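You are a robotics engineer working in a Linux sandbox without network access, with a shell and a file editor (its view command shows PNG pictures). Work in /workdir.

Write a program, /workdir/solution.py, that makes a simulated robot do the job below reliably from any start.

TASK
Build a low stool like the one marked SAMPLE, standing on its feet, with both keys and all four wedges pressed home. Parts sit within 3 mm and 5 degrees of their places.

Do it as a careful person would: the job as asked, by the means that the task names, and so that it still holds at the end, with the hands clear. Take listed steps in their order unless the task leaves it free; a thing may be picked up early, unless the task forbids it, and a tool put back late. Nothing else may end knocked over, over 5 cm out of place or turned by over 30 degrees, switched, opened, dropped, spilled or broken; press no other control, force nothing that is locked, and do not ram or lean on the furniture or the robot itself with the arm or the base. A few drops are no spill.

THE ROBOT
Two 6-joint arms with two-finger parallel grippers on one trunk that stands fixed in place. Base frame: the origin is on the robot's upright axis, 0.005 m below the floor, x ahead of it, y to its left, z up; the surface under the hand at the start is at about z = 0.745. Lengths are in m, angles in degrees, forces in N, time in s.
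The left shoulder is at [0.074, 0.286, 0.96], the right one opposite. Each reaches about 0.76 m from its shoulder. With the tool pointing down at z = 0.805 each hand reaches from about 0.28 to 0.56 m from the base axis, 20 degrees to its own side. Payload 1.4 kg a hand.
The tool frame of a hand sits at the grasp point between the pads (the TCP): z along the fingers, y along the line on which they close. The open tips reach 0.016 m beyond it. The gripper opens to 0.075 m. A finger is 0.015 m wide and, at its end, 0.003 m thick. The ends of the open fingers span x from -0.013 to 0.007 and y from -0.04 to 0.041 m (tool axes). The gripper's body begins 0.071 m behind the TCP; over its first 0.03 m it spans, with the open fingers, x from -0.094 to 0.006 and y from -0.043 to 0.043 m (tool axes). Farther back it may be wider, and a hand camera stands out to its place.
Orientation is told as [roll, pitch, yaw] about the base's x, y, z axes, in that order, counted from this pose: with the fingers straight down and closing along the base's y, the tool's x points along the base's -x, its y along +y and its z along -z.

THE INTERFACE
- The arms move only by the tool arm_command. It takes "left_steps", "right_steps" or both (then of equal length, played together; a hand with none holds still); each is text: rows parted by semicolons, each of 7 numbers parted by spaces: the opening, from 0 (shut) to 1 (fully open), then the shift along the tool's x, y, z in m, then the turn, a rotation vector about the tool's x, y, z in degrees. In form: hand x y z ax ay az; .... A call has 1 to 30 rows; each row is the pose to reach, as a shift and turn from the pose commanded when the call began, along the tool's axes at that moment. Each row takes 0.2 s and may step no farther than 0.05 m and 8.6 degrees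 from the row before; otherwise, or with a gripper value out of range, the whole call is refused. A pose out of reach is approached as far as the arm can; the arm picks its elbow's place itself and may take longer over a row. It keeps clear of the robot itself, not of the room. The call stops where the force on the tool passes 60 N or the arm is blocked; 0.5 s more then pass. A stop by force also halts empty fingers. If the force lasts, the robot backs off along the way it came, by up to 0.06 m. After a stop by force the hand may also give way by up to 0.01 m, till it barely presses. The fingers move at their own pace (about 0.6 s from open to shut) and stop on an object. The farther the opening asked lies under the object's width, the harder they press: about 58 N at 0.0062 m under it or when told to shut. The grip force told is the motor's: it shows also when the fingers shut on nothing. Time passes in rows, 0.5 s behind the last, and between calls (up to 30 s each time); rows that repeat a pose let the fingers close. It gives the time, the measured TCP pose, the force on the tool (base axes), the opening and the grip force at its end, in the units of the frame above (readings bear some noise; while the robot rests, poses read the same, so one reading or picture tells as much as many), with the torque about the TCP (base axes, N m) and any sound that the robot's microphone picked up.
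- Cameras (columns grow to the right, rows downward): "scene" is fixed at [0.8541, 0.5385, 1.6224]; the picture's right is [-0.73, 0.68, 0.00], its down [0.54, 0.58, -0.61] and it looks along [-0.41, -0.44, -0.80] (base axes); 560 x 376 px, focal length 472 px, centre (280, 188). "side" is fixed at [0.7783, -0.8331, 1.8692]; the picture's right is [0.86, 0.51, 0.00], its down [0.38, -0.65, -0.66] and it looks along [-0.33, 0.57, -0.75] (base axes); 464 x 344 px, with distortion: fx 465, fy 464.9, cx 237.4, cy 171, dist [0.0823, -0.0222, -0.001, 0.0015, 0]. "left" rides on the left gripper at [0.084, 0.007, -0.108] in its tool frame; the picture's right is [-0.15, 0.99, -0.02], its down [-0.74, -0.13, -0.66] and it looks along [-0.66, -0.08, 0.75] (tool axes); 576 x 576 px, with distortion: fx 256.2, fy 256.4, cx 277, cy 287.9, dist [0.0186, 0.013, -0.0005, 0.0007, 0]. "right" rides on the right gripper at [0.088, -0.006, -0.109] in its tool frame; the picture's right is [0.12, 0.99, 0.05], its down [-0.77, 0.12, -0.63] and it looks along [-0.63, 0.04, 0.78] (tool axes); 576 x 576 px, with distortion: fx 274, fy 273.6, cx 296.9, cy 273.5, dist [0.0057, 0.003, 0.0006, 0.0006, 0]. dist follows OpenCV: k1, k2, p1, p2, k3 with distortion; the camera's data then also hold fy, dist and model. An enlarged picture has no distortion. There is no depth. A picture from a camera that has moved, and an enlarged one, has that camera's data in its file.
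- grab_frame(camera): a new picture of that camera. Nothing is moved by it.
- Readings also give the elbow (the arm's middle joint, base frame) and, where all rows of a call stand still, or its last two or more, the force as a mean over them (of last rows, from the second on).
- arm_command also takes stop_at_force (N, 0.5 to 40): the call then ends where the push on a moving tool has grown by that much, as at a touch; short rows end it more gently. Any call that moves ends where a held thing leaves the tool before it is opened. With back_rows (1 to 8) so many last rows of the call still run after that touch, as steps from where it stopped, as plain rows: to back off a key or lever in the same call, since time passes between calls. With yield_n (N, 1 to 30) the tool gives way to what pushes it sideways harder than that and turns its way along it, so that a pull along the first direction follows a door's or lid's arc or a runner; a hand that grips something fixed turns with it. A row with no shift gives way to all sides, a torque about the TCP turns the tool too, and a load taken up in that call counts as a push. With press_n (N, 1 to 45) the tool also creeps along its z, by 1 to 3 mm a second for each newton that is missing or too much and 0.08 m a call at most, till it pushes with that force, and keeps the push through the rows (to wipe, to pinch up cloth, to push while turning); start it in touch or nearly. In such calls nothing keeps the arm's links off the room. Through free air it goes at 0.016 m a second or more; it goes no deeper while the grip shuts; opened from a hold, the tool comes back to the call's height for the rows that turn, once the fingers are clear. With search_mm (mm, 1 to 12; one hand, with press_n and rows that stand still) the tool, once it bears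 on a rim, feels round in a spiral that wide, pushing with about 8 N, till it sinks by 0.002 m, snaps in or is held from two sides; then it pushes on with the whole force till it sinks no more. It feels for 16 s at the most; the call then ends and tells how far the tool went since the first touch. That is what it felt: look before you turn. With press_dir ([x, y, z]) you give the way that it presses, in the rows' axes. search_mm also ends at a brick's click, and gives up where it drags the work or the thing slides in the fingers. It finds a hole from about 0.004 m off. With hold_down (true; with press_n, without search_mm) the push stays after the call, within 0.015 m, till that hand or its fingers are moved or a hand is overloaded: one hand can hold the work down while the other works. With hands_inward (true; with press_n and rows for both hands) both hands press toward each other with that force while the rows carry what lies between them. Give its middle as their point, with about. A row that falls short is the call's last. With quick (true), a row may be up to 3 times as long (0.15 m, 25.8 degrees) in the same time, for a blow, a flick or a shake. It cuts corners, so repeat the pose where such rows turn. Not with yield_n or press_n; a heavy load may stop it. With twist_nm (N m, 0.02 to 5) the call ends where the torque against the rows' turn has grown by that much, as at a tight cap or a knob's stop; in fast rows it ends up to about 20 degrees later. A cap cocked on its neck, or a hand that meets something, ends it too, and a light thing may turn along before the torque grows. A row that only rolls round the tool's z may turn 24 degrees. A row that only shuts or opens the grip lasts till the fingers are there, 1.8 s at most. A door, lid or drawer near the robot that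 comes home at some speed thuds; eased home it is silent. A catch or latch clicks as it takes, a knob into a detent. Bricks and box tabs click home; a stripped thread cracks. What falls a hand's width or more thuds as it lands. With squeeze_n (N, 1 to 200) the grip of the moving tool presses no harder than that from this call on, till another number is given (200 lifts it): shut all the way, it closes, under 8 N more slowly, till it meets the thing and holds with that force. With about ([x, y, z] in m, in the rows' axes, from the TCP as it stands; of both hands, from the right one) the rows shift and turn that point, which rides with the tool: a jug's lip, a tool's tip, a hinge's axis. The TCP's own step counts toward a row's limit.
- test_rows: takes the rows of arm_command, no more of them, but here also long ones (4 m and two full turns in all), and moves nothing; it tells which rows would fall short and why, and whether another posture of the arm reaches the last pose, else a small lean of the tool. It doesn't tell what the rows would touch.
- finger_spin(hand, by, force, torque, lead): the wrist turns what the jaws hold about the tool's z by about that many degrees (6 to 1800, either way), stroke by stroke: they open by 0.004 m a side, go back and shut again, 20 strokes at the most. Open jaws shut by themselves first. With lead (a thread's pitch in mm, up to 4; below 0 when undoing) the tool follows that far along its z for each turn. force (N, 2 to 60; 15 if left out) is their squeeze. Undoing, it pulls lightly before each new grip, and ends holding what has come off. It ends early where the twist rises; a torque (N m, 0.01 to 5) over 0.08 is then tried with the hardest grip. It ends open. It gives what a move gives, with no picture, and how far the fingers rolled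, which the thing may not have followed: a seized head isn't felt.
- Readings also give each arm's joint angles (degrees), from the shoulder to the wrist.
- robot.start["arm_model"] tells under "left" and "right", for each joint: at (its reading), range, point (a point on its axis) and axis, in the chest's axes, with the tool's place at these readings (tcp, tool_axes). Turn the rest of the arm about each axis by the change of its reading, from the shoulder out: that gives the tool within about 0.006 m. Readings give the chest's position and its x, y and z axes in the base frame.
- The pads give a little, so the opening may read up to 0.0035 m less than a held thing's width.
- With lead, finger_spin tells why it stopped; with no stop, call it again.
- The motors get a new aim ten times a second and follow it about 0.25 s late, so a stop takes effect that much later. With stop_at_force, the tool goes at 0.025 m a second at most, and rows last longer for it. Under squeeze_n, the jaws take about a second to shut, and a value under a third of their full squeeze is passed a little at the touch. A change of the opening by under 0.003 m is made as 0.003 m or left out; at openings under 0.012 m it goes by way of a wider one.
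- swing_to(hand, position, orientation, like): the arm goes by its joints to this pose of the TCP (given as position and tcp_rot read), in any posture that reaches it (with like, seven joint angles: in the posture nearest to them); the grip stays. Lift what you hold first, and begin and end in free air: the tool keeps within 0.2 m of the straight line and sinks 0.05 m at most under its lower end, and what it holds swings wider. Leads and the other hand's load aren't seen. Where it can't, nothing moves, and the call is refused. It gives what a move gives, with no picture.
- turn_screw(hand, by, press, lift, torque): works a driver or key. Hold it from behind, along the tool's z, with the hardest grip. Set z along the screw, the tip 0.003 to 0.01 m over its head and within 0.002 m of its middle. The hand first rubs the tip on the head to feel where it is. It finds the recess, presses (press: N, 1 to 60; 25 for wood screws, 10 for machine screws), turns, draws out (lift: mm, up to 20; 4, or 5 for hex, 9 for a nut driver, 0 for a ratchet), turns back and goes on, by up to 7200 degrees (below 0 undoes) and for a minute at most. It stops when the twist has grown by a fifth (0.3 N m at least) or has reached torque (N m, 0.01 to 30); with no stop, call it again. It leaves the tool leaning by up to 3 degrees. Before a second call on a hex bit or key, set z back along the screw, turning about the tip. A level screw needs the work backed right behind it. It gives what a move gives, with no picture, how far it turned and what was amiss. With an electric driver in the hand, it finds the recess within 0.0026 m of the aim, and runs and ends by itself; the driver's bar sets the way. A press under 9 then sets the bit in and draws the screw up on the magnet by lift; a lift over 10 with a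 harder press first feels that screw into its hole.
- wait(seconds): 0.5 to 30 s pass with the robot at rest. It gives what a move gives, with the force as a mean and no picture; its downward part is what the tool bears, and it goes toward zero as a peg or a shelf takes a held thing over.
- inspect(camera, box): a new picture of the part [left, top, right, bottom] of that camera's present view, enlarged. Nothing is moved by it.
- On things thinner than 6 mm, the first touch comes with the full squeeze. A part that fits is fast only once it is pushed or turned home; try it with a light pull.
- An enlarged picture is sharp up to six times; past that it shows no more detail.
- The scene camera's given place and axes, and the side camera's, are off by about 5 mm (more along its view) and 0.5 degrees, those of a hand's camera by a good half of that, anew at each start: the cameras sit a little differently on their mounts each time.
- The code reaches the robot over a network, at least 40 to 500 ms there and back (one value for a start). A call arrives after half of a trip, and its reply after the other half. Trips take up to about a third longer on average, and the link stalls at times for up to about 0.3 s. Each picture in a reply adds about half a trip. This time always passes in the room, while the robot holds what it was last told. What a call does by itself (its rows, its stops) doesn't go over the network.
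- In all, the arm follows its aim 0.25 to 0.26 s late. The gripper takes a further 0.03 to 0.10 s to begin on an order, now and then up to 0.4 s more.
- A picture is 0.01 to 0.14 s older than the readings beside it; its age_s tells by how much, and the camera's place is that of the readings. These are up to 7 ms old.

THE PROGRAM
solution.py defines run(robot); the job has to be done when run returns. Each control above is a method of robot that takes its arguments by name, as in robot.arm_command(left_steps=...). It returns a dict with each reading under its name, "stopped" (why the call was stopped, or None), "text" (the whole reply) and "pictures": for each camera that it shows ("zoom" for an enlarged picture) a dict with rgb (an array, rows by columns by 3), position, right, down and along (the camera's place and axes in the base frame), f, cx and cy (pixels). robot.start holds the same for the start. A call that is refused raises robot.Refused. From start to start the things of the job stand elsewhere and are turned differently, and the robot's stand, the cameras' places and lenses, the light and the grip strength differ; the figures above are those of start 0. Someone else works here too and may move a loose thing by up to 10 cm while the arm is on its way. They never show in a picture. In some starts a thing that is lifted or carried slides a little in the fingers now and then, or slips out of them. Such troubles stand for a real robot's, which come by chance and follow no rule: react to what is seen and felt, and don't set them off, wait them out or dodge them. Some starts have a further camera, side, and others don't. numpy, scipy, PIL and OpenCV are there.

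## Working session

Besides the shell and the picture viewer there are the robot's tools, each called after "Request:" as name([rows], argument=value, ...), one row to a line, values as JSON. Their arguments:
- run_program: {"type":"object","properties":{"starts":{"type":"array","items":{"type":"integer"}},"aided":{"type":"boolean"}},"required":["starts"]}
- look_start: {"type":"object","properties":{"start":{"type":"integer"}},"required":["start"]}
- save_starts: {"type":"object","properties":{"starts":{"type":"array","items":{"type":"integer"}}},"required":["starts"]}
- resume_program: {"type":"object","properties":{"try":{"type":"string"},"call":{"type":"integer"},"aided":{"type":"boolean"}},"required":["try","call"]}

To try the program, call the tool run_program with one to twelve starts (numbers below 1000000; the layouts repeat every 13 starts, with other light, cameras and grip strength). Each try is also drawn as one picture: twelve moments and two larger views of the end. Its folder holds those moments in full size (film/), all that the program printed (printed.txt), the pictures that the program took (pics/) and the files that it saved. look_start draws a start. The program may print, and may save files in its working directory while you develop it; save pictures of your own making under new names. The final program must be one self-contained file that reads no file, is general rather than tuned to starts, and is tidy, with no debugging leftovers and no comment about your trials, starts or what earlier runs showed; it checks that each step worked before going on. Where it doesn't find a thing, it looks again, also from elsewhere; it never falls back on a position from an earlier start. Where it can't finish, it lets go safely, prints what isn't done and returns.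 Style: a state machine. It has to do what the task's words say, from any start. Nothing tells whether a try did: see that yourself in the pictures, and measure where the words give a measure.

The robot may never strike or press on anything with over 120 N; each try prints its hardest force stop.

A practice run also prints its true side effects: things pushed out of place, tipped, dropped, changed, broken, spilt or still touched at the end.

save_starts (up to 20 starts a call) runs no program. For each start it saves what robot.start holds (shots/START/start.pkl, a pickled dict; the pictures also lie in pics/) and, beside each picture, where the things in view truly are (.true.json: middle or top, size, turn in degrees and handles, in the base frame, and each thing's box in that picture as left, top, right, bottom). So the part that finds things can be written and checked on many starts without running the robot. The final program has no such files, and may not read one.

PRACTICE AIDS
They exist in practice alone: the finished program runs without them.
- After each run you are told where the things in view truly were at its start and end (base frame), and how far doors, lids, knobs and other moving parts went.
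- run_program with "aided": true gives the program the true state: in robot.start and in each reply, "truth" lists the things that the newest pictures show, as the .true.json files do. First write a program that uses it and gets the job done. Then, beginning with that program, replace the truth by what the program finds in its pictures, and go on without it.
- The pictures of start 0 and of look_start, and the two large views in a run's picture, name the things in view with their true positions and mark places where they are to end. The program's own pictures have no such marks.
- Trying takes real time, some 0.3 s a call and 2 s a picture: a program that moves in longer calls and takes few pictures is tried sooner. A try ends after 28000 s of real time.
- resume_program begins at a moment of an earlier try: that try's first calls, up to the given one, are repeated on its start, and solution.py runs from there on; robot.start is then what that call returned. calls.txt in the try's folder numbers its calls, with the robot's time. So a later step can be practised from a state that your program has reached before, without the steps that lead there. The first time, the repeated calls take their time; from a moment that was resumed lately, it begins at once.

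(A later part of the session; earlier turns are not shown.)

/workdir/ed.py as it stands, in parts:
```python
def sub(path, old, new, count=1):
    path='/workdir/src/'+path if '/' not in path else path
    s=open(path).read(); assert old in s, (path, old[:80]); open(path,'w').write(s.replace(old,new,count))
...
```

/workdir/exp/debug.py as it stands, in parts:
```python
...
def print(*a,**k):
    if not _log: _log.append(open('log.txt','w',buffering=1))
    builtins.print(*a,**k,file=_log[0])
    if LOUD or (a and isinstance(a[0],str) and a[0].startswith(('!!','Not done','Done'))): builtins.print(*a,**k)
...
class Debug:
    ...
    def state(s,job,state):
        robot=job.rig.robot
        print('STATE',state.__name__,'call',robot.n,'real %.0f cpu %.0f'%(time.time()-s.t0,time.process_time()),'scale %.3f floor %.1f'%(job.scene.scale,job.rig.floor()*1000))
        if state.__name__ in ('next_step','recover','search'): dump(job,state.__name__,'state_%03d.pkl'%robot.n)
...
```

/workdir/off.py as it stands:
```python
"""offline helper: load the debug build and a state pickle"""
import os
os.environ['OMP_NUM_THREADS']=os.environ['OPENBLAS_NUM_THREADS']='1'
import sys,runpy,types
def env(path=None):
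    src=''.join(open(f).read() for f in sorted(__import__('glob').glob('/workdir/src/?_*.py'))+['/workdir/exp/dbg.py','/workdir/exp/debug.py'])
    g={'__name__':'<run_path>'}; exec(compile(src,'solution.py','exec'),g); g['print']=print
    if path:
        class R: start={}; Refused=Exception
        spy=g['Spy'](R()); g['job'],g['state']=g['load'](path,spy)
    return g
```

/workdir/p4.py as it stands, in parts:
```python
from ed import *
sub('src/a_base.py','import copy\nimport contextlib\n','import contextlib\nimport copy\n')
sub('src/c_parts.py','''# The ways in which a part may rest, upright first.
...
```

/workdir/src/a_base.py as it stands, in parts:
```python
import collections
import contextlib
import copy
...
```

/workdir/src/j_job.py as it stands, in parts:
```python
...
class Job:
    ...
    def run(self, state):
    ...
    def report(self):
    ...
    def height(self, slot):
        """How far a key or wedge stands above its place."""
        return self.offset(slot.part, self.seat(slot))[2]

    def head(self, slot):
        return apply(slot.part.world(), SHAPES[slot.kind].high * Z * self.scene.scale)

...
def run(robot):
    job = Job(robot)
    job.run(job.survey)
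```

```bash
cd /workdir && sed -n 1,330p src/j_job.py
```

```text
# ----------------------------------------------------------------------------
# The job
# ----------------------------------------------------------------------------

# Where the left hand looks round, as x, y, z, yaw and tilt; the right one mirrors it.
TOUR = ((0.38, 0.2, 0.96, 0, 0), (0.38, 0.2, 0.96, 100, -20), (0.3, 0.2, 0.96, 40, 45), (0.3, 0.2, 0.96, -80, 45),
        (0.46, 0.2, 0.96, -120, -20))
# For keys and wedges: how far the hole's rim lies above their place, and the axis along which they fit closely.
HOLES = {"key": (33.4, Y), "wedge": (14, X)}
# How many states may pass without progress; a setback counts as several.
PATIENCE, SETBACK = 140, 5


class Job:
    """A state machine: each state is a method that returns the next one."""

    def __init__(self, robot):
        self.rig = Rig(robot)
        self.scene = self.rig.scene
        self.finder = Finder(self.rig)
        self.hands = Hands(self.rig)
        self.parts, self.slots = self.finder.parts, make_slots()
        self.planner, self.suspect, self.lost = None, None, {}
        self.surveyed = self.sited = self.levelled = self.threaded = False
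        self.closings = self.progress = self.stalled = 0

    def run(self, state):
        while state:
            if DEBUG: DEBUG.state(self, state)
            try:
                state = state()
            except (Setback, self.rig.robot.Refused) as setback:
                print("Setback in %s: %s" % (state.__name__, setback))
                if DEBUG: DEBUG.setback(self, setback)
                state, self.suspect = self.recover, getattr(setback, "thing", None)
                self.stalled += SETBACK
            progress = sum(bool(slot.part) + slot.driven for slot in self.slots) + self.sited + self.threaded
            self.stalled = 0 if progress > self.progress else self.stalled + 1
            self.progress = max(progress, self.progress)
            if state and self.stalled > PATIENCE:
                return self.give_up()

    def next_step(self):
        """Check the work so far and choose what to do."""
        if not self.surveyed:
            return self.survey
        self.rig.heard = ""
        self.take_stock()
        slots, slot, arm = self.slots, self.next_slot(), self.carrier()
        if self.finder.missing():
            return self.search
        if self.planner is None:
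            return self.measure_bench
        if self.overturned() and not arm:
            return self.tip_part
        if not self.sited:
            return self.choose_site
        if arm:
            fitting = {"end": self.set_end, "stretcher": self.fit_stretcher, "board": self.lay_board,
                       "key": self.start_pin, "wedge": self.start_pin}
            usable = arm.load.kind == slot.kind and arm.fumbles < 3 and self.planner.is_passable(arm, self.way(slot))
            return fitting.get(slot.kind, self.park) if usable else self.park
        if self.strayed_feet():
            return self.reclaim_feet
        if slot in slots[FEET] or self.planner.unready(self.layout()):
            return self.clear_site
        if slots[FIRST].part and not self.threaded:
            if self.planner.holder.load is None:
                return self.hold_first_end
            if slots[STRETCHER].part and not self.levelled:
                return self.level_stretcher
            if slots[SECOND].part:
                return self.thread_second_end
        if self.proud_pins():
            return self.drive_key if self.proud_pins()[0].kind == "key" else self.drive_wedge
        if self.threaded and self.frame_is_open():
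            return self.close_frame
        return self.fetch_part if slot else self.inspect_stool

    # -- where things are and belong -----------------------------------------

    def layout(self):
        return {part: part.world() for part in self.parts}

    def next_slot(self):
        return next((slot for slot in self.slots if slot.part is None), None)

    def slot_of(self, part):
        return next((slot for slot in self.slots if slot.part is part), None)

    def carrier(self):
        """The arm that holds a part which isn't built in yet."""
        return next((arm for arm in self.rig.arms.values() if arm.load and not self.slot_of(arm.load)), None)

    def home(self, slot, host=None):
        """A slot's pose at the site or, more closely, on the part that fills another slot."""
        scale = self.scene.scale
        return (self.planner.site if host is None else host.part.world() @ inv(host.home(scale))) @ slot.home(scale)

    def seat(self, slot):
        return self.home(slot, slot.host)

    def way(self, slot):
        return self.seat(slot) @ inv(slot.home(self.scene.scale)) @ slot.way(self.scene.scale)

    def upright(self, slot, x=0.0, height=0.0):
        """A slot's pose at the site, shifted along the stool and upward."""
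        return self.home(slot) @ self.hands.mm(x, 0, height)

    @staticmethod
    def offset(part, T):
        """Where a part is against a pose, in that pose's axes."""
        return (inv(T) @ part.world())[:3, 3]

    # -- taking stock --------------------------------------------------------

    def survey(self):
        """Find all things with the fixed cameras, then let each hand look round and learn where it truly is."""
        rig, hands, finder = self.rig, self.hands, self.finder
        for arm in rig.arms.values():
            hands.rest(arm, 0)
        views = [rig.picture(name) for name in (*rig.fixed_cameras, *HANDS)]
        for view in views[:len(rig.fixed_cameras)]:
            finder.find(view)
        hands.compare(views)
        for view in views:
            finder.find(view)
        for arm in rig.arms.values():
            for x, y, z, yaw, tilt in TOUR:
                rig.travel(arm, tool_pose((x, y * arm.side, z), yaw * arm.side, tilt))
                view = rig.picture(arm.hand)
                hands.compare([view])
                finder.find(view)
            hands.rest(arm)
        self.surveyed = True
        return self.next_step

    def take_stock(self):
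        """See with the fixed cameras whether the larger things are where they were."""
        def gone(report):
            return [node for node, (share, weight) in report.items() if share < 0.3 and weight > 15]

        views = [self.rig.picture(name) for name in self.rig.fixed_cameras]
        shifted_things = gone(self.hands.compare(views))
        if shifted_things:
            standing = [node for node in shifted_things if self.rig.bench in node.chain()]
            for node in gone(self.hands.compare(views, standing, 30)):
                self.lose(node)

    def lose(self, part):
        """Mark a part as missing, unless a hand or the closed frame has it."""
        held = [arm.load for arm in self.rig.arms.values()] + list(self.hands.towed)
        framed = [slot.part for slot in self.slots[FRAME] if self.threaded]
        if part in self.parts and part.shape and part not in held + framed:
            if DEBUG: print('!! lost',part.kind,'[%d]'%self.rig.robot.n)
            self.lost[part] = part.parent, part.world()
            self.finder.show(part, False)

    def refile(self, part, parent, last):
        """A part found again keeps its slot only if it is about where it was; one that fell into its hole fills it."""
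        if not self.slot_of(part) and self.is_in_hole(part):
            slot, parent = self.next_slot(), self.planner.stool
            slot.part, last = part, pose(part.world()[:3, 3], self.seat(slot)[:3, :3])
        T = min((part.world() @ flip for flip in FLIPS), key=lambda twin: angle_between(twin, last))
        slot, stayed = self.slot_of(part), is_near(T, last, 0.012, 15)
        if DEBUG: print('!! found',part.kind,'moved %.0f turned %.0f'%(1000*distance(T,last),angle_between(T,last)),'up',T[2,:3]*100,'low %.0f'%(1000*(heights(self.scene.solid(part,T[None]))[0]-self.rig.floor())),'[%d]'%self.rig.robot.n)
        if slot and (stayed or len(self.scene.family(part)) > 1):
            part.parent, part.T = parent, inv(parent.world()) @ T
        elif slot:
            slot.part, slot.pushes, slot.driven = None, 0, False
            self.hands.towed = {foot: end for foot, end in self.hands.towed.items() if end is not part}

    def search(self):
        """Look for a missing thing with all cameras, then from nearer: where it was, where wood shows, and anywhere."""
        rig, hands, finder = self.rig, self.hands, self.finder
        thing = next(node for node in finder.missing() if node.parent not in finder.missing())
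        shape = SHAPES[thing.kind]
        for arm in rig.free_arms():
            hands.rest(arm)
        views = [rig.picture(name) for name in (*rig.fixed_cameras, *HANDS)]
        hands.compare(views)
        for view in views:
            finder.find(view, self.lost)
        strays = [stray for view in views for stray in finder.stray_wood(view, thing.kind)]
        strays.sort(key=lambda stray: -stray[0])
        spots = [point for _, point in strays] + [np.r_[rig.random.uniform((0.3, -0.5), (0.7, 0.6)), rig.floor()]]
        if thing in self.lost:
            last = apply(thing.world(), shape.middle * self.scene.scale)
            spots = sorted(spots, key=lambda point: np.linalg.norm(point - last))
            spots.insert(int(np.linalg.norm(spots[0] - last) < 0.12 and not self.slot_of(thing)), last)
        if DEBUG: print('  spots',np.array(spots)*1000)
        for _ in range(3):
            if thing.shape or not spots:
                break
            self.search_near(thing, spots[0], 0.08 + 2 * shape.radius)
            spots = [point for point in spots if np.linalg.norm(point - spots[0]) > 0.05]
        for part in [part for part in self.lost if part.shape]:
            self.refile(part, *self.lost.pop(part))
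        if thing.shape is None:
            raise Setback("the %s can't be found" % thing.kind)
        return self.next_step

    def search_near(self, thing, point, span):
        outlines, views = {}, []
        for views in self.hands.look_round(point, span):
            self.hands.compare(views)
            self.finder.find(views[0], self.lost)
            if thing.shape:
                return
            outlines.update({tuple(view.camera.world()[:3, 3].round(1)): view.frozen() for view in views})
        if thing in self.parts and views:
            self.finder.find_fallen(thing, list(outlines.values()), views, point)
            if thing.shape:
                self.hands.compare(views, [thing])

    # -- setbacks ------------------------------------------------------------

    def recover(self):
        self.levelled = False
        for arm in self.rig.arms.values():
            self.free_hand(arm)
        if self.closings:
            self.hands.unsettle(self.planner.stool, 5)
        self.lose(self.suspect)
        return self.next_step

    def free_hand(self, arm):
        """Find out what a hand still holds, and get it clear of the work."""
        rig, hands, part = self.rig, self.hands, arm.load
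        rig.relax(arm)
        held = arm.width > arm.gripped - 0.004
        if part is None:
            if rig.room(arm, [arm.joints()], arm.width, rig.things())[0] < 0.015:
                hands.withdraw(arm)
        elif part.kind in PINS and (self.slot_of(part) or (held and self.has_entered(arm))):
            self.leave_pin(arm)
        elif held:
            hands.back_out(arm)
        else:
            hands.let_slip(arm)
            self.lose(part)
            hands.withdraw(arm)

    def park(self):
        """Set a load down that can't be used as it is held."""
        arm = self.carrier()
        part = arm.load
        self.hands.shed(arm, self.planner.parking(arm))
        self.lose(part)
        return self.next_step

    def give_up(self):
        """Let go of everything safely and tell what isn't done."""
        def let_go(arm):
            if arm is self.carrier():
                self.hands.shed(arm, self.planner.parking(arm))
            elif arm.load:
                (self.leave_pin if arm.load.kind in PINS else self.leave_end)(arm)

        def retire(arm):
            if arm.load is None:
                self.hands.rest(arm)

        for step, arm in itertools.product((self.free_hand, let_go, let_go, retire), self.rig.arms.values()):
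            try:
                step(arm)
            except (Setback, self.rig.robot.Refused) as setback:
                print("Setback in letting go: %s" % setback)
        self.report()

    def report(self):
        def is_off(slot):
            T = self.home(slot, self.slots[STRETCHER]) if self.threaded else self.home(slot)
            return not is_near(slot.part.world(), T, 0.003, 5)

        faults = {"not found": self.finder.missing(),
                  "not built in": [slot for slot in self.slots if slot.part is None],
                  "not pressed home": self.proud_pins(),
                  "not in its place": [slot for slot in self.slots if slot.part and is_off(slot)]}
        lines = ["%s: %s" % (fault, ", ".join(thing.kind for thing in things))
                 for fault, things in faults.items() if things]
        print("Not done; %s." % "; ".join(lines) if lines else "Done: the stool is built.")

    # -- bringing parts ------------------------------------------------------

    def measure_bench(self):
        edge = self.finder.near_edge([self.rig.picture(name) for name in self.rig.fixed_cameras])
        self.planner = Planner(self.rig, self.parts, self.slots, edge)
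        return self.tip_part if self.overturned() else self.choose_site

    def overturned(self):
        return [part for part in self.parts if part.parent is self.rig.bench and is_overturned(part.kind, part.world())]

    def tip_part(self):
        """Roll a part that lies on a wrong face onto the next one, with both hands free for that."""
        planner, part = self.planner, self.overturned()[0]
        if planner.holder.load:
            self.leave_end(planner.holder)
        plans = (planner.handier(part, self.layout(), roll) for roll in (70, 67, 0))
        plan = next(filter(None, plans), None) or planner.tug(part, self.layout())
        if plan is None:
            raise Setback("the %s can't be turned over" % part.kind)
        self.hands.move(part, plan)
        return self.next_step

    def choose_site(self):
        if self.planner.choose_site() is None:
            raise Setback("there is no place to build the stool")
        self.sited = True
        return self.clear_site

    def clear_site(self):
        """Move one part off the site or one foot onto it."""
        feet = self.slots[FEET]
        move = self.planner.next_move(self.layout(), {slot.part: slot for slot in feet if slot.part})
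        if move is None:
            if not self.slots[FIRST].part:
                self.sited, feet[0].part, feet[1].part = False, None, None
            raise Setback("the site can't be cleared")
        part, slot, plan = move
        self.hands.move(part, plan)
        if slot and distance(part.world(), plan.way[-1]) < 0.008:
            slot.part = part
        return self.next_step

    def strayed_feet(self):
        """The slots whose foot has been pushed off its place before its end came."""
        bare = [end.host for end in (self.slots[FIRST], self.slots[SECOND]) if end.host.part and not end.part]
```

```bash
cd /workdir && sed -n 330,800p src/j_job.py
```

```text
        bare = [end.host for end in (self.slots[FIRST], self.slots[SECOND]) if end.host.part and not end.part]
        return [slot for slot in bare if not is_near(slot.part.world(), self.home(slot), 0.015, 12)]

    def reclaim_feet(self):
        for slot in self.strayed_feet():
            slot.part = None
        return self.clear_site

    def supply(self, slot):
        return self.planner.supply(slot.kind, [part for part in self.parts if not self.slot_of(part)])

    def fetch_part(self):
        """Fetch a part that can go straight into the next slot."""
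        rig, planner, slot = self.rig, self.planner, self.next_slot()
        way, arms = self.way(slot), planner.arms_for(slot.kind)
        for margin, part in itertools.product(MARGINS, self.supply(slot)):
            plan = planner.choose(slot.kind, part.world(), way, arms, rig.things([part]), rig.busy(), margin)
            if plan:
                self.hands.fetch(part, plan)
                return self.next_step
        return self.shift_part

    def shift_part(self):
        """No part can go straight into the next slot: move one toward a place from which it can."""
        planner, slot = self.planner, self.next_slot()
        if slot is self.slots[STRETCHER] and planner.holder.load:
            self.leave_end(planner.holder)
        for part in self.supply(slot):
            plan = planner.aside(part, self.layout(), [slot]) or planner.tug(part, self.layout())
            if plan:
                self.hands.move(part, plan)
                return self.next_step if planner.delivery(part, part.world(), slot, self.layout()) else self.shift_part
        if planner.holder.load is None:
            raise Setback("no %s can be brought to its place" % slot.kind)
        self.leave_end(planner.holder)
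        return self.shift_part

    # -- the frame -----------------------------------------------------------

    def set_end(self):
        """Lower an end into its foot. The builder keeps hold of the second one, if it has it by its faces."""
        hands, slot, arm = self.hands, self.next_slot(), self.carrier()
        end, foot = arm.load, slot.host.part

        def home(height=0):
            return self.seat(slot) @ hands.mm(0, 0, height)

        hands.carry(arm, home(38), [foot])
        for _ in range(3):
            hands.line_up(arm, lambda: home(22), [foot], home()[:3, 3])
            hands.bring(arm, home(10), step=0.003)
            if self.offset(end, home())[2] < 0.0135:
                hands.bring(arm, home(1.5), step=0.005)
                hands.unsettle(foot, 1)
                hands.watch([arm], [end, foot])
                if self.offset(end, home())[2] < 0.006:
                    break
        else:
            raise Setback("the end doesn't go into its foot")
        slot.part, hands.towed[foot], arm.way_out = end, end, None
        if slot is self.slots[FIRST] or abs(end.T[1, 0]) < 0.5:
            self.leave_end(arm)
        return self.next_step

    def leave_end(self, arm):
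        """Let an end down in its foot and let go of it; a stretcher in it alone is first leant on the bench."""
        hands, end = self.hands, arm.load
        foot = self.slot_of(end).host.part
        lean = 14 * (len(self.scene.family(end)) > 1 and not self.threaded)
        hands.bring(arm, foot.world() @ hands.mm(21, 0, 0) @ pose(R=rot(Y, lean)) @ hands.mm(-21, 0, 23), step=0.003)
        hands.release(arm, foot, hands.mm(0, 0, 24), (0.3, 0.3, 0.1), (0.2, 1.2, 0.3))
        hands.towed.pop(foot, None)
        hands.unsettle(foot, 1.5)
        hands.withdraw(arm)
        hands.watch([arm], [end])

    def take_end(self, slot, shift):
        """Take a standing end by its faces, so that it can be brought to its slot shifted by some millimetres."""
        end = slot.part
        for margin in MARGINS:
            plan = self.planner.hold(slot, end.world(), shift, self.rig.things([end]), margin)
            if plan:
                self.hands.take(end, plan)
                self.hands.towed[slot.host.part] = end
                return
        raise Setback("an end can't be held")

    def hold_first_end(self):
        """The holder takes the first end and draws it out, with its foot, to make room for the second."""
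        hands, slot, holder = self.hands, self.slots[FIRST], self.planner.holder
        self.take_end(slot, -SPARE)
        self.levelled = False
        hands.bring(holder, lifted(slot.part.world(), 0.002), self.upright(slot, -SPARE, 2), step=0.008)
        hands.watch([holder], [slot.part], hands.middle(slot.part), 0.22)
        return self.next_step

    def thread(self, home, host, mouth, depth):
        """The builder slides its load along the stretcher's tenon till it is within some millimetres of home."""
        rig, hands, scale = self.rig, self.hands, self.scene.scale
        arm, holder = self.planner.builder, self.planner.holder
        for _ in range(3):
            hands.line_up(arm, lambda: home(61), [host], mouth, [holder])
            held, left = holder.tool.T, 56
            for force in (0, 0, 3, 6, 9):
                push = force * home(0)[:3, 0]
                goal = home(max(left - 14, 36) if left > 46 else depth - 5)
                if force:
                    rig.glide_both({arm: (hands.tool_for(arm, goal), arm.yielding(-push, mouth)),
                                    holder: (held, holder.yielding(push, mouth))}, 0.002)
                    rig.relax(arm, holder)
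                else:
                    hands.bring(arm, goal, step=0.003)
                hands.watch([arm, holder], [arm.load, host])
                left = self.offset(arm.load, home(0))[0] * 1000 / scale
                if DEBUG: print('   thread',force,self.offset(arm.load, home(0))*1000,np.degrees(rotvec(inv(home(0))@arm.load.world())),arm.force,holder.force)
                if left < depth:
                    return
                if left > 53.5:
                    break
        raise Setback("the stretcher doesn't go into an end")

    def fit_stretcher(self):
        hands, arm, holder = self.hands, self.planner.builder, self.planner.holder
        end, stretcher = holder.load, arm.load

        def home(out, height=0):
            return end.world() @ hands.mm(95 + out, 0, 32 + height)

        mouth = (end.world() @ hands.mm(10, 0, 54))[:3, 3]
        hands.carry(arm, home(SPARE + 10, 10))
        hands.watch([holder], [end], mouth, 0.2)
        self.thread(home, end, mouth, 2)
        self.rig.relax(arm)
        sagging = hands.mm(0, 0, 54) @ pose(R=rot(Y, 2)) @ hands.mm(95, 0, -22)
        hands.release(arm, end, sagging, (1, 1.5, 2), (0.5, 1.3, 1.2))
        self.slots[STRETCHER].part, self.levelled = stretcher, False
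        hands.withdraw(arm, 0.06)
        hands.unsettle(end, 1)
        hands.watch([arm, holder], [stretcher], hands.middle(stretcher), 0.3)
        return self.next_step

    def level_stretcher(self):
        """The holder leans the first end back till the stretcher's free tip is a little above its final height."""
        hands, slots, holder = self.hands, self.slots, self.planner.holder
        end, stretcher = slots[FIRST].part, slots[STRETCHER].part
        for _ in range(4):
            level, tip = self.upright(slots[STRETCHER], -SPARE, 3), hands.mm(141, 0, 22)
            point = (level @ tip)[:3, 3]
            self.rig.settle(holder, level @ inv(end.T @ stretcher.T), 0.002, point)
            self.scene.loosen(stretcher, 0.3, 0.3)
            hands.watch([holder], [stretcher], point, 0.25)
            miss = (stretcher.world() @ tip)[:3, 3] - point
            if DEBUG: print('   tip miss',miss*1000)
            if -0.002 < miss[2] < 0.004 and np.linalg.norm(miss) < 0.006:
                self.levelled = True
                return self.next_step
        raise Setback("the stretcher can't be held level")

    def thread_second_end(self):
        """Slide the second end, with its foot, over the stretcher's tip."""
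        hands, arm, stretcher = self.hands, self.planner.builder, self.slots[STRETCHER].part

        def home(out):
            T = stretcher.world()
            x, y, _ = (T @ hands.mm(95, 0, 0))[:3, 3]
            return flat_pose(x, y, 0, yaw_of(T)) @ hands.mm(out, 0, 0) @ pose((T @ hands.mm(141, 0, -31.5))[2, 3] * Z)

        if arm.load is None:
            self.take_end(self.slots[SECOND], -24)
        self.thread(home, stretcher, (stretcher.world() @ hands.mm(141, 0, 22))[:3, 3], 46)
        self.threaded, arm.way_out = True, None
        return self.close_frame

    def gaps(self):
        """How far each end stands off the stretcher's shoulder."""
        stretcher, mortise = self.slots[STRETCHER], self.hands.mm(0, 0, 54)
        return [np.sign(slot.place[0]) * (inv(self.home(slot, stretcher)) @ slot.part.world() @ mortise)[0, 3]
                for slot in (self.slots[FIRST], self.slots[SECOND])]

    def frame_is_open(self):
        """Whether an end is still held, or stands so far off that it would be in its key's way."""
        unkeyed = [gap for gap, key in zip(self.gaps(), self.slots[KEYS]) if key.part is None]
        return bool(self.hands.towed) or (self.closings < 4 and max(unkeyed, default=0) > 0.0018)

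    def close_frame(self):
        """Both hands push the ends home on the stretcher and let go."""
        hands, planner, slots, scale = self.hands, self.planner, self.slots, self.scene.scale
        ends, stretcher = {planner.holder: slots[FIRST], planner.builder: slots[SECOND]}, slots[STRETCHER].part
        for arm, slot in ends.items():
            if arm.load is None:
                self.take_end(slot, 0)
        self.squeeze(1.5, 2, 0.004)
        for force in (4, 8, 14)[min(self.closings, 2):]:
            self.squeeze(0, force, 0.001)
            self.squeeze(-1, 0, 0.001)
            hands.watch(ends, [arm.load for arm in ends])
            if DEBUG: print('   gaps',np.array(self.gaps())*1000)
            if sum(self.gaps()) < 0.003:
                break
        self.closings, hands.towed = self.closings + 1, {}
        self.scene.loosen(planner.stool, (4, 4, 0), (0, 0, 2))
        for arm, slot in ends.items():
            hands.release(arm, planner.stool, slot.home(scale), (2, 0.4, 0.1), (0.2, 1.2, 0.8))
            self.scene.reset(slot.host.part, planner.stool, slot.host.home(scale), (2, 0.6, 0.01), (0.01, 0.01, 1))
        self.jolt()
        for arm in ends:
            hands.withdraw(arm)
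        hands.watch(ends, [slot.part for slot in slots[FIRST:SECOND + 1]], hands.middle(stretcher), 0.35)
        if DEBUG: print('   gaps',np.array(self.gaps())*1000)
        return self.next_step

    def squeeze(self, height, force, step):
        """Push both ends against the stretcher's shoulders, their feet a little ahead."""
        hands, planner, goals = self.hands, self.planner, {}
        for arm, slot, side in ((planner.holder, self.slots[FIRST], 1), (planner.builder, self.slots[SECOND], -1)):
            mortise = self.upright(slot, 0, 54 + height)
            T = mortise @ pose(R=rot(Y, -side)) @ hands.mm(0, 0, -54)
            goals[arm] = hands.tool_for(arm, T), arm.yielding(side * force * mortise[:3, 0], mortise[:3, 3])
        self.rig.glide_both(goals, step)
        if DEBUG: print('   closed',[a.force for a in goals],[np.degrees(rotvec(inv(planner.site)@a.load.world())) for a in goals])

    # -- keys, boards and wedges ---------------------------------------------

    def jolt(self):
        """Allow that the stool has slid and that its joints have worked; the stretcher rests in its mortises."""
        hands, stool = self.hands, self.planner.stool
        hands.unsettle(stool, 1.5)
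        for slot in self.slots:
            if slot.kind == "stretcher":
                resting = slot.home(self.scene.scale) @ hands.mm(0, 0, -0.4)
                self.scene.reset(slot.part, stool, resting, (0.01, 0.01, 0.3), (0.5, 0.15, 0.01))
            elif slot.part:
                self.scene.loosen(slot.part, (0.4, 0.15, 0.1), (0.1, 0.3, 0.2))

    def start_pin(self):
        """Start a key or wedge in its hole: tilted, one edge of its tip dips in and is slid against the wall."""
        rig, hands, planner = self.rig, self.hands, self.planner
        slot, arm = self.next_slot(), self.carrier()
        (rim, tight), host = HOLES[slot.kind], slot.host.part

        def at(height, aside=0.0, tilt=0.0):
            gap = np.sign(slot.lean) * (self.gaps()[int(slot.lean > 0)] / 2 - 0.0006)
            tip = self.seat(slot) @ pose(gap * X) @ hands.mm(*height * Z + aside * tight)
            return tip @ pose(R=rot(np.cross(Z, tight), tilt))

        def has_room(T, slack=0.0):
            tool = hands.tool_for(arm, T)
            return (arm.leeway(tool) > 1
                    and rig.room(arm, [inverse(arm.hand, tool)], arm.gripped + slack, rig.things())[0] > 0.001)

        mouth = at(rim)[:3, 3]
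        if DEBUG: pin = arm.load
        hands.carry(arm, at(rim + 16) @ hands.mm(6 * np.sign(slot.lean), 0, 0), [host])
        tilts = [next((side * tilt for tilt in (11, 8, 5) if has_room(at(rim - 5, 0, side * tilt))), 2 * side)
                 for side in (1, -1)]
        for tilt in sorted(tilts, key=abs, reverse=True) * 3:
            side = np.sign(tilt)
            self.jolt()
            hands.line_up(arm, lambda: at(rim + 5, -2.5 * side, tilt), [host], mouth)
            if DEBUG: print('   lined up',tilt,self.offset(pin, at(rim))*1000,arm.force)
            wall = 2 * side * planner.site[:3, :3] @ tight
            steps = ((-2.5, -2.5, 0 * Z), (-2, 0.5, wall - Z), (-0.7, 0.5, wall - Z), (-6, 0.5, wall - 2 * Z))
            hands.bring(arm, *[at(rim + height, aside * side, tilt) for height, aside, _ in steps], step=0.001,
                        forces=[force for _, _, force in steps])
            if DEBUG: print('   slid',self.offset(pin, at(rim))*1000,arm.force)
            hands.bring(arm, at(rim - 8), step=0.005, forces=[-4 * Z])
            if DEBUG: print('   straight',self.offset(pin, at(rim))*1000,arm.force)
            rig.relax(arm)
            if self.has_entered(arm):
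                break
        else:
            raise Setback("the %s doesn't go into its hole" % slot.kind)
        levels = range(27, 5 if slot.kind == "key" else -1, -3)
        deepest = min(itertools.takewhile(lambda height: has_room(at(height - 1), 0.008), levels), default=27)
        rig.sink(arm, mouth, hands.tool_for(arm, at(deepest))[2, 3], 22 if slot.kind == "key" else 6)
        if deepest == 0:
            rig.press(arm, mouth)
        rig.relax(arm)
        self.leave_pin(arm)
        return self.next_step

    def is_in_hole(self, pin, slack=0.0):
        """Whether a part is a key or wedge with its tip in the next hole, or within some slack of that."""
        slot = self.next_slot()
        if slot is None or slot.kind != pin.kind or pin.kind not in PINS:
            return False
        *aside, height = self.offset(pin, self.seat(slot) @ self.hands.mm(0, 0, HOLES[pin.kind][0]))
        if DEBUG: print('   seen',np.r_[aside,height]*1000)
        return height < slack - 0.0012 and math.hypot(*aside) < slack + 0.008 and tilt_of(pin.world()) < 30

    def has_entered(self, arm):
        """See whether a hand's load has entered the next hole; then it counts as built in and mustn't be pulled."""
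        hands, slot, pin = self.hands, self.next_slot(), arm.load
        if self.is_in_hole(pin, 0.02):
            self.jolt()
            hands.unsettle(pin, 0.5)
            hands.compare(hands.pictures([arm], pin.world()[:3, 3] + 0.006 * Z), [slot.host.part, pin])
            if self.is_in_hole(pin) or "snap" in self.rig.heard:
                slot.part = pin
        return self.slot_of(pin) is not None

    def leave_pin(self, arm):
        hands, planner, pin = self.hands, self.planner, arm.load
        self.slot_of(pin).driven = "snap" in self.rig.heard
        hands.release(arm, planner.stool, inv(planner.site) @ pin.world(), (1, 0.5, 1.5), (1.5, 2, 1), 0.01)
        hands.withdraw(arm, 0.03)
        self.jolt()
        hands.examine(arm, pin)
        if DEBUG: print('   pin',self.offset(pin, self.seat(self.slot_of(pin)))*1000,np.degrees(rotvec(inv(self.seat(self.slot_of(pin)))@pin.world())))

    def height(self, slot):
        """How far a key or wedge stands above its place."""
        return self.offset(slot.part, self.seat(slot))[2]

    def head(self, slot):
        return apply(slot.part.world(), SHAPES[slot.kind].high * Z * self.scene.scale)

    def proud_pins(self):
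        """The slots whose key or wedge isn't home yet."""
        return [slot for slot in self.slots if slot.kind in PINS and slot.part and not slot.driven]

    def poise(self, slot):
        """Put shut fingertips just over a key or wedge; return the arm, and its tool's pose by the height over the head."""
        rig, planner, pin = self.rig, self.planner, slot.part

        def above(height):
            return pose(self.head(slot) + height * Z, planner.site[:3, :3])

        way = np.array([above(height) for height in (0.02, 0, -0.001 - self.height(slot))])
        plan = planner.approach(make_pokes(), way, rig.things([pin]))
        if DEBUG: DEBUG.plan(pin, plan)
        self.hands.go(plan.arm, above(0.02) @ plan.grasp, 0.0)
        self.hands.watch([plan.arm], [pin])
        rig.glide(plan.arm, above(0.004) @ plan.grasp)
        rig.settle(plan.arm, above(0.004) @ plan.grasp, 0.0012)
        slot.pushes += 1
        return plan.arm, lambda height: above(height) @ plan.grasp

    def ease_off(self, arm, slot, over):
        """Raise the fingertips off a key or wedge and see how far it has gone."""
        pin = slot.part
        pin.T = pin.T @ pose(min(arm.tool.T[2, 3] + arm.force[2] / FLEX - over(0)[2, 3], 0) * Z)
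        self.scene.loosen(pin, (0.5, 0.2, 2), (0.5, 1.5, 0.5))
        self.rig.relax(arm)
        self.rig.glide(arm, over(0.025))
        self.jolt()
        self.hands.examine(arm, pin)
        if DEBUG: print('   pin',self.offset(pin, self.seat(slot))*1000,np.degrees(rotvec(inv(self.seat(slot))@pin.world())))

    def drive_key(self):
        """A key has no firm stop: it is pressed nearly home, then on by short strokes with a look after each."""
        rig, slot = self.rig, self.proud_pins()[0]

        def way():
            """Downward, righting the key and leaning it on its end, which keeps its tip out of the mortise."""
            aim = self.seat(slot) @ self.hands.mm(-6 * np.sign(slot.lean), 0, 64)
            return np.clip((aim[:3, 3] - self.head(slot)) * (30, 30, 0), -0.3, 0.3) - Z

        arm, over = self.poise(slot)
        travel = max(self.height(slot) - 0.005, 0.25 * self.height(slot))
        level, force = rig.sink(arm, self.head(slot), over(-travel)[2, 3], 40, way())
        self.ease_off(arm, slot, over)
        slot.limit, level, idle = max(slot.limit, force) + 8, level + 0.001, 0
        for _ in range(35):
            height = self.height(slot)
            if height < 0.0004 or force > (48 if height < 0.002 else min(slot.limit, 48 if height < 0.012 else 40)):
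                break
            level -= min(height * min(0.2 + 0.05 * idle, 0.8), 0.004)
            T, lead = arm.bearing(lifted(over(0), level - over(0)[2, 3]), force * way(), self.head(slot))
            rig.glide(arm, over(0.004), T, T, T, T, step=0.005, leads=[share * lead for share in (0, 0, 0.5, 0.85, 1)])
            if DEBUG: print('      sink left %.1f force %s'%(1000*(arm.tool.T[2, 3]-level),arm.force))
            force = max(arm.force[2], 0)
            self.ease_off(arm, slot, over)
            idle = idle + 1 if self.height(slot) > height - 0.0004 else 0
        slot.driven = self.height(slot) < 0.0004 * min(slot.pushes, 6)
        self.hands.withdraw(arm, 0.02)
        return self.next_step if slot.driven or self.height(slot) < 0.002 else self.square_key

    def square_key(self):
        """Free a key that has stuck, by pinching it flat against its end."""
        rig, hands, slot = self.rig, self.hands, self.proud_pins()[0]
        end = self.slots[FIRST if slot.lean < 0 else SECOND].part

        def astride(height):
            return end.world() @ hands.mm(8 * np.sign(slot.lean), 0, 96 + height)

        plan = self.planner.approach(make_clamps(), np.array([astride(height) for height in (50, 25, 0)]), rig.things())
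        if DEBUG: DEBUG.plan(end, plan)
        hands.go(plan.arm, astride(50) @ plan.grasp, plan.opening)
        hands.watch([plan.arm], [end])
        rig.glide(plan.arm, astride(0) @ plan.grasp)
        rig.settle(plan.arm, astride(0) @ plan.grasp, 0.0015)
        rig.set_grip(plan.arm, 0, 5)
        rig.set_grip(plan.arm, plan.opening)
        hands.withdraw(plan.arm)
        self.jolt()
        self.scene.loosen(slot.part, (1, 0.2, 0.5), (0.5, 2, 1.5))
        hands.examine(plan.arm, slot.part, [end])
        if DEBUG: print('   pin',self.offset(slot.part, self.seat(slot))*1000,np.degrees(rotvec(inv(self.seat(slot))@slot.part.world())))
        return self.next_step

    def drive_wedge(self):
        """Press a wedge harder and harder till it snaps home."""
        rig, slot = self.rig, self.proud_pins()[0]
        arm, over = self.poise(slot)
        rig.sink(arm, self.head(slot), over(-self.height(slot))[2, 3], 6)
        snapped = rig.press(arm, self.head(slot))
        self.ease_off(arm, slot, over)
        slot.driven = snapped or (slot.pushes > 1 and self.height(slot) < 0.0006)
        self.hands.withdraw(arm, 0.02)
        return self.next_step

    def lay_board(self):
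        hands, planner, scale = self.hands, self.planner, self.scene.scale
        slot, arm = self.next_slot(), self.carrier()
        board, ends = arm.load, [self.slots[index].part for index in (FIRST, SECOND)]

        def home(height=0):
            a, b = ((end.world() @ hands.mm(0, slot.place[1], 110 + height))[:3, 3] for end in ends)
            return flat_pose(*(a + b) / 2, math.degrees(math.atan2(*(b - a)[1::-1])))

        def proud():
            return max((inv(home()) @ board.world() @ hands.mm(x, 0, 0))[2, 3] for x in (-95, 95))

        hands.carry(arm, home(38), ends)
        for _ in range(4):
            hands.line_up(arm, lambda: home(26), ends, [(home(20) @ hands.mm(x, 0, 0))[:3, 3] for x in (-95, 95)])
            hands.bring(arm, home(10), step=0.003)
            self.jolt()
            hands.unsettle(board, 1.5)
            hands.watch([arm], [board])
            if DEBUG: print('   board',self.offset(board, home())*1000,proud()*1000,arm.force)
            if proud() < 0.016 * scale:
                hands.bring(arm, home(-3), step=0.003)
                if DEBUG: print('   board',self.offset(board, home())*1000,proud()*1000,arm.force)
                if proud() < 0.003:
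                    break
        else:
            raise Setback("the board doesn't go over its tenons")
        self.rig.relax(arm)
        hands.release(arm, planner.stool, slot.home(scale), (0.5, 0.5, 1.5), (0.5, 1, 0.3), 0.009)
        slot.part = board
        hands.withdraw(arm)
        self.jolt()
        hands.watch([arm], [board], home()[:3, 3], 0.3)
        if DEBUG: print('   board',self.offset(board, home())*1000,proud()*1000,arm.force)
        return self.next_step

    def inspect_stool(self):
        """Look closely at both ends of the stool; a wedge that stands proud is pressed again."""
        hands = self.hands
        self.jolt()
        for key in self.slots[KEYS]:
            for views in hands.look_round(self.head(key), 0.18, 1):
                hands.compare(views, [slot.part for slot in self.slots[WEDGES]])
        for slot in self.slots[WEDGES]:
            slot.driven = self.height(slot) < 0.001 or slot.pushes > 2
        if DEBUG: DEBUG.final(self)
        if self.proud_pins():
            return self.next_step
        for arm in self.rig.arms.values():
            hands.rest(arm)
        return self.report


def run(robot):
    job = Job(robot)
    job.run(job.survey)
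```

```bash
cd /workdir && cat exp/debug.py | head -150; cat lint.py; cat t60.py; cat t67.py
```

```text
import pickle,time,copy
np.set_printoptions(precision=1,suppress=True,linewidth=190)
KIND={'stool foot':'foot','stool end':'end','stool stretcher':'stretcher','seat board':'board','tusk key':'key','tenon wedge':'wedge'}
import builtins
_log=[]
def print(*a,**k):
    if not _log: _log.append(open('log.txt','w',buffering=1))
    builtins.print(*a,**k,file=_log[0])
    if LOUD or (a and isinstance(a[0],str) and a[0].startswith(('!!','Not done','Done'))): builtins.print(*a,**k)
LOUD=False
class Spy:
    def __init__(s,robot): s._r=robot; s.start=robot.start; s.Refused=robot.Refused; s.truth=robot.start.get('truth'); s.n=0; s.t=0
    def __getattr__(s,k):
        if k.startswith('__'): raise AttributeError(k)
        def f(**kw):
            r=getattr(s._r,k)(**kw); s.n+=1
            if r.get('truth'): s.truth=r['truth']
            if 'left_position' in r:
                with open('readings.txt','a') as f: f.write('%d %s rows %s '%(s.n,k,[(h[0],kw[h+'_steps'].count(';')+1) for h in HANDS if h+'_steps' in kw])+' '.join('%s p%s F%s w%.1f g%.0f'%(h[0],np.array(r[h+'_position'])*1000,np.array(r.get(h+'_mean force',r[h+'_ft_force'])),r[h+'_width']*1000,r[h+'_grasp_force']) for h in HANDS if h+'_steps' in kw)+'\n')
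            if 'heard' in r['text'] and 'heard' not in r: print('KEYS',list(r))
            for l in r['text'].split('\n'):
                if not l.startswith(('time','left_','right_','chest','left joints','right joints','truth')) and 'left_position' in r and l.strip(): print('   >> [%d]'%s.n,l[:200])
            return r
        return f
class Debug:
    n=0; t0=time.time()
    def __gt__(s,o): return False
    def looked(s,hands,views,report,subjects):
        sc=hands.scene; robot=hands.rig.robot; out=[]
        for n in subjects:
            t='%s %.2f/%d'%(n.kind,*report.get(n,(0,0)))
            if robot.truth and n.shape:
                c=apply(n.world(),n.shape.middle*sc.scale); ts=[x for x in robot.truth if KIND.get(x['name'])==n.kind]
                if ts:
                    x=min(ts,key=lambda x:np.linalg.norm(x['centre']-c)); t+=' e%s z%s t%s'%((c-x['centre'])*1000,np.round(1000*(x['foot_top_z'][0]-s.z0),1),x.get('tilt'))
            out.append(t)
        print('  look %d [%d] %s'%(s.n,robot.n,''.join(v.camera.kind[:2].replace('le','L').replace('ri','R').replace('sc','c').replace('si','s') for v in views)),' | '.join(out),s.inno,'  low:',rep({n:v for n,v in report.items() if v[0]<0.55 and v[1]>5 and n not in subjects}))
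        show([np.pad(o,((0,576-o.shape[0]),(0,576-o.shape[1]),(0,0))) for o in (overlay(sc,v,1)[:576,:576] for v in views)],'look%03d.jpg'%s.n,min(3,len(views))); s.n+=1
    def moved(s,rig,node,a,b,after,how):
        sa,w=a[node]; sb=b.get(node,(0,0))[0]
        if sb>sa+0.04+1.5/w:
            D=inv(after[0][rig.scene.nodes.index(node)])@node.T
            print('   MOVED',node.kind,'in',node.parent.kind,'%.2f->%.2f/%d'%(sa,sb,w),D[:3,3]*1000,np.degrees(rotvec(D)),how)
    def plan(s,part,p):
        print(' PLAN',part.kind,p.arm.hand,'at',apply(p.grasp,PAD)*1000,'close','xyz'[np.abs(p.grasp[:3,1]).argmax()],'tilt',round(math.degrees(math.asin(np.clip(-p.grasp[2,0],-1,1)))),'to',p.way[-1][:3,3]*1000,round(yaw_of(p.way[-1])))
    def setback(s,job,e):
        import traceback
        print('!! [%d]'%job.rig.robot.n,str(e)[:90],[f.name for f in traceback.extract_tb(e.__traceback__)][1:4],[a.load.kind for a in job.rig.arms.values() if a.load])
    def final(s,job):
        for sl in job.slots: print('   final',sl.kind,job.offset(sl.part,job.home(sl))*1000,np.degrees(rotvec(inv(job.home(sl))@sl.part.world())),sl.pushes,sl.driven)
    def state(s,job,state):
        robot=job.rig.robot
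        print('STATE',state.__name__,'call',robot.n,'real %.0f cpu %.0f'%(time.time()-s.t0,time.process_time()),'scale %.3f floor %.1f'%(job.scene.scale,job.rig.floor()*1000))
        if state.__name__ in ('next_step','recover','search'): dump(job,state.__name__,'state_%03d.pkl'%robot.n)
def dump(job,name,path):
    class P(pickle.Pickler):
        def persistent_id(s,o):
            if isinstance(o,Spy): return ('robot',)
            for k,v in SHAPES.items():
                if o is v: return ('shape',k)
            if isinstance(o,type) and globals().get(o.__name__) is o and o.__module__==Job.__module__: return ('class',o.__name__)
        def reducer_override(s,o):
            if type(o).__module__==Job.__module__ and not isinstance(o,type):
                if isinstance(o,tuple): return type(o),tuple(o)
                return object.__new__,(type(o),),o.__dict__
            return NotImplemented
    r=job.rig.robot
    start={k:v for k,v in r.start.items()}
    with open(path,'wb') as f: P(f).dump((job,name,r.n,Debug.n if 0 else DEBUG.n,DEBUG.z0,start))
def load(path,robot):
    class U(pickle.Unpickler):
        def persistent_load(s,p): return robot if p[0]=='robot' else SHAPES[p[1]] if p[0]=='shape' else globals()[p[1]]
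    job,name,robot.n,DEBUG.n,DEBUG.z0,robot.start=U(open(path,'rb')).load()
    for n in job.scene.nodes:
        if 'slot' in n.__dict__: n.unknowns=n.__dict__.pop('slot')
    for sl in job.slots:
        sl.__dict__.setdefault('limit',0.0)
    for p in job.parts:
        if p.parent is job.rig.bench and tilt_of(p.T)>45: p.T=plainest(p.kind,job.scene.scale,p.T)
    return job,getattr(job,name)
DEBUG=Debug()
_fit=Rig.fit
def fit(self,views,*a,**k):
    sc=self.scene; v0=sc.values.copy(); P=sc.cov.copy(); cams={n:self.cameras[n].world() for n in HANDS}
    r=_fit(self,views,*a,**k); DEBUG.inno=''
    for n,arm in self.arms.items():
        if any(v.camera is arm.camera for v in views):
            H=np.zeros((6,len(P))); H[:,arm.tool.unknowns]=arm.tool.basis
            d=H@(sc.values-v0); DEBUG.inno+=' %s:chi%.0f/%.1fmm'%(n[0],d@np.linalg.solve(H@P@H.T,d),1000*np.linalg.norm(d[:3]))
    return r
Rig.fit=fit
RESUME=None
_run=run
def run(robot):
    robot=Spy(robot); DEBUG.z0=robot.truth[0]['foot_top_z'][0] if robot.truth else 0.74
    if robot.truth and not RESUME: DEBUG.z0=[t for t in robot.truth if t['name']=='seat board'][0]['foot_top_z'][0]; print('true floor',DEBUG.z0,'scale',[t for t in robot.truth if t['name']=='seat board'][0]['size'][0]/.28)
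    try:
        if RESUME:
            now=dict(robot.start)
            def miss(p):
                job,_=load(p,robot); return sum(np.abs(a.q-np.delete(np.array(now[h+'_joint angles']),2)).sum() for h,a in job.rig.arms.items())
            job,state=load(min(RESUME.split(),key=miss),robot); job.run(state)
        else: _run(robot)
    except Exception as e:
        import traceback; print(traceback.format_exc())
        print('!! CRASH [%d]'%robot.n,repr(e),[f.name for f in traceback.extract_tb(e.__traceback__)][2:])
import symtable,builtins,ast,sys,re
src=open(sys.argv[1] if len(sys.argv)>1 else 'solution.py').read()
top=symtable.symtable(src,'s','exec'); G={s.get_name() for s in top.get_symbols() if s.is_assigned() or s.is_imported()}|set(dir(builtins))
def walk(t):
    for s in t.get_symbols():
        if s.is_global() and s.is_referenced() and s.get_name() not in G: print('undefined',s.get_name(),'in',t.get_name())
    for c in t.get_children(): walk(c)
walk(top)
tree=ast.parse(src)
defined={n.name for n in ast.walk(tree) if isinstance(n,(ast.FunctionDef,ast.ClassDef))}|{n.attr for n in ast.walk(tree) if isinstance(n,ast.Attribute) and isinstance(n.ctx,ast.Store)}
for n in ast.walk(tree):
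    if isinstance(n,ast.Attribute) and n.attr not in defined:
        b=n.value.id if isinstance(n.value,ast.Name) else n.value.attr if isinstance(n.value,ast.Attribute) else ''
        if b in('self','rig','hands','planner','finder','scene','arm','holder','slot') and n.attr not in('__dict__',): print('attr?',b,n.attr,n.lineno)
for n in ast.walk(tree):
    if isinstance(n,ast.FunctionDef):
        if len(re.findall(r'\b%s\b'%n.name,src))<2 and not n.name.startswith('__') and n.name not in('persistent_id','persistent_load','reducer_override'): print('unused def',n.name)
        st={x.id for x in ast.walk(n) if isinstance(x,ast.Name) and isinstance(x.ctx,ast.Store)}; ld={x.id for x in ast.walk(n) if isinstance(x,ast.Name) and isinstance(x.ctx,ast.Load)}
        if st-ld-{'_'}: print('unused var',n.name,st-ld-{'_'})
for g in G-set(dir(builtins)):
    if len(re.findall(r'\b%s\b'%g,src))<2: print('unused global',g)
import off,numpy as np,sys,time
for p in sys.argv[1:]:
    g=off.env('runs/%s/state_%s.pkl'%tuple(p.split('/'))); globals().update({k:v for k,v in g.items() if not k.startswith('__')})
    job=g['job']; rig=job.rig; pl=job.planner
    print('==',p,[a.hand for a in rig.free_arms()],'builder',pl.builder.hand,'site',pl.site[:2,3]*1000,round(yaw_of(pl.site)))
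    for part in job.overturned():
        t=time.time(); pl.holder.load=None; plan=pl.handier(part,job.layout(),70) or pl.handier(part,job.layout(),67) or pl.handier(part,job.layout()); print(part.kind,part.world()[:3,3]*1000,rest_of(part.kind,part.world()),'%.1fs'%(time.time()-t))
        if plan:
            DEBUG.plan(part,plan); T=plan.way[-1]@plan.grasp; print('  tool',T[:3,3]*1000,'z',T[:3,2]*100,'q',inverse(plan.arm.hand,T),'room',rig.room(plan.arm,[inverse(plan.arm.hand,T)],plan.width,[])*1000,[ (heights(b)[0]-rig.floor()).round(4)*1000 for b,_ in plan.arm.bodies([inverse(plan.arm.hand,T)],plan.width)])
    if not job.overturned():
        sl=job.next_slot()
        for part in job.supply(sl):
            print(part.kind,part.world()[:3,3]*1000,rest_of(part.kind,part.world()),'axis',part.world()[:3,2]*100)
            for m in MARGINS:
                plan=pl.choose(sl.kind,part.world(),job.way(sl),pl.arms_for(sl.kind),rig.things([part]),rig.busy(),m); print('direct',plan is not None)
            plan=pl.aside(part,job.layout(),[sl]); print('aside',plan is not None)
            if plan: DEBUG.plan(part,plan)
import off,numpy as np,sys,time
for p in sys.argv[1:]:
    g=off.env('runs/%s/state_%s.pkl'%tuple(p.split('/'))); globals().update({k:v for k,v in g.items() if not k.startswith('__')})
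    job=g['job']; rig=job.rig; pl=job.planner; hands=job.hands
    arm=job.carrier(); slot=job.next_slot()
    T=hands.tool_for(arm,job.seat(slot)@hands.mm(0,0,38))
    q=inverse(arm.hand,T); print('q0',arm.joints(),'q1',q,'leeway',arm.leeway(T))
    for name,obs in (('things',rig.things()),('partner',rig.partner(arm))):
        print(name,rig.room(arm,[arm.joints(),q],arm.gripped,obs,rig.carried(arm),0.03)*1000,rig.room(arm,[arm.joints(),q],arm.gripped,obs,(),0.03)*1000)
    for n in rig.scene.nodes:
        if n.shape is not None and n.stuff!='robot' and n is not arm.load:
            r=rig.room(arm,[arm.joints(),q],arm.gripped,[rig.scene.solid(n)],rig.carried(arm),0.03)*1000
            if r.min()<20: print(n.kind,r)
    print(job.offset(job.slots[3].part,job.home(job.slots[3]))*1000,job.offset(job.slots[1].part,job.home(job.slots[1]))*1000, job.slots[3].part.T[:3,3]*1000/job.scene.scale)
    t=time.time(); print(rig.route(arm,q) is not None,time.time()-t)
```

```bash
cd /workdir && cat > /tmp/e.py <<'EOF'
from ed import sub
sub('j_job.py','''        """Put shut fingertips just over a key or wedge; return the arm, and its tool's pose by the height over the head."""''',
'''        """Put shut fingertips just over a key or wedge; return the arm, and its tool's pose for any such height."""''')
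sub('j_job.py','''    def run(self, state):
        while state:''','''    def run(self, state):
        """Go from state to state. Whatever fails leads to recovery, and a long lack of progress to giving up."""
        while state:''')
sub('j_job.py','''            except (Setback, self.rig.robot.Refused) as setback:
                print("Setback in %s: %s"''','''            except Exception as setback:
                print("Setback in %s: %s"''')
sub('j_job.py','''            except (Setback, self.rig.robot.Refused) as setback:
                print("Setback in letting go''','''            except Exception as setback:
                print("Setback in letting go''')
sub('a_base.py','''import collections
import contextlib''','''"""Build a knock-down stool like the sample, with two soft arms and plain cameras.

A model of the scene holds the poses of all parts, of both tools and of the cameras, with their uncertainty. Each
picture corrects it by matching the model's edges, so the hands are steered by what is seen, not by their readings.

The state machine (Job) works in this order:
  1. find all parts, choose a site that both arms reach, clear it and set the two feet on it;
  2. stand the first end in its foot and hold it, while the other hand threads the stretcher into it;
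  3. stand the second end in its foot, slide it over the stretcher and push the frame shut;
  4. start both keys in the stretcher's slots and press them home;
  5. lay both boards over the ends' tenons;
  6. start the four wedges and press them till they snap;
  7. inspect the stool, put the hands away and report.
Every step is checked by a look or by touch. After a setback the hands are freed, lost parts are searched for, and
the work goes on from what is found.
"""

import collections
import contextlib''')
EOF
PYTHONPATH=$PYTHONPATH:. python3 /tmp/e.py; grep -n "Refused" src/*.py; ./mkfinal.sh; awk 'length>120' final.py | head; ./mkd.sh ""; (time python3 t60.py 060_start56/325) 2>&1 | tail -12; python3 t67.py 068_start8/374 2>&1 | tail -12
```

```text
3223 final.py
== 060_start56/325 ['left', 'right'] builder right site [425. 120.] -80
  tip options 0 []
  tip options 82 [ 9.9  9.9 10.3 10.4 10.4]
stretcher [684.9 165.4 754. ] 1 1.3s
 PLAN stretcher left at [-23.7   7.6  20.8] close z tilt 0 to [642.8  18.3 748.1] 23
  tool [613.5  13.2 773.6] z [ 86.7 -39.8 -29.9] q [ 23.1  65.7  95.3 -53.6  88.5  74.3] room [2.6] [np.float64(2.6), np.float64(43.6), np.float64(7.9), np.float64(164.39999999999998), np.float64(72.3), np.float64(68.0)]

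real	0m4.849s
user	0m4.396s
sys	0m0.380s
q0 [ 31.5  75.1  35.7  25.4  79.6 -10.3] q1 [  3.9  23.9 109.5  43.3  46.3  95.1] leeway 21.95370560615028
things [30.  18.7] [30. 30.]
partner [ 5.2 -6.6] [ 5.2 30. ]
stretcher [28.8 -6.6]
foot [30.  18.7]
[-49.1   1.   -5.3] [-1.8  1.1  0. ] [109.8   1.1  27.9]
False 0.00414729118347168
```

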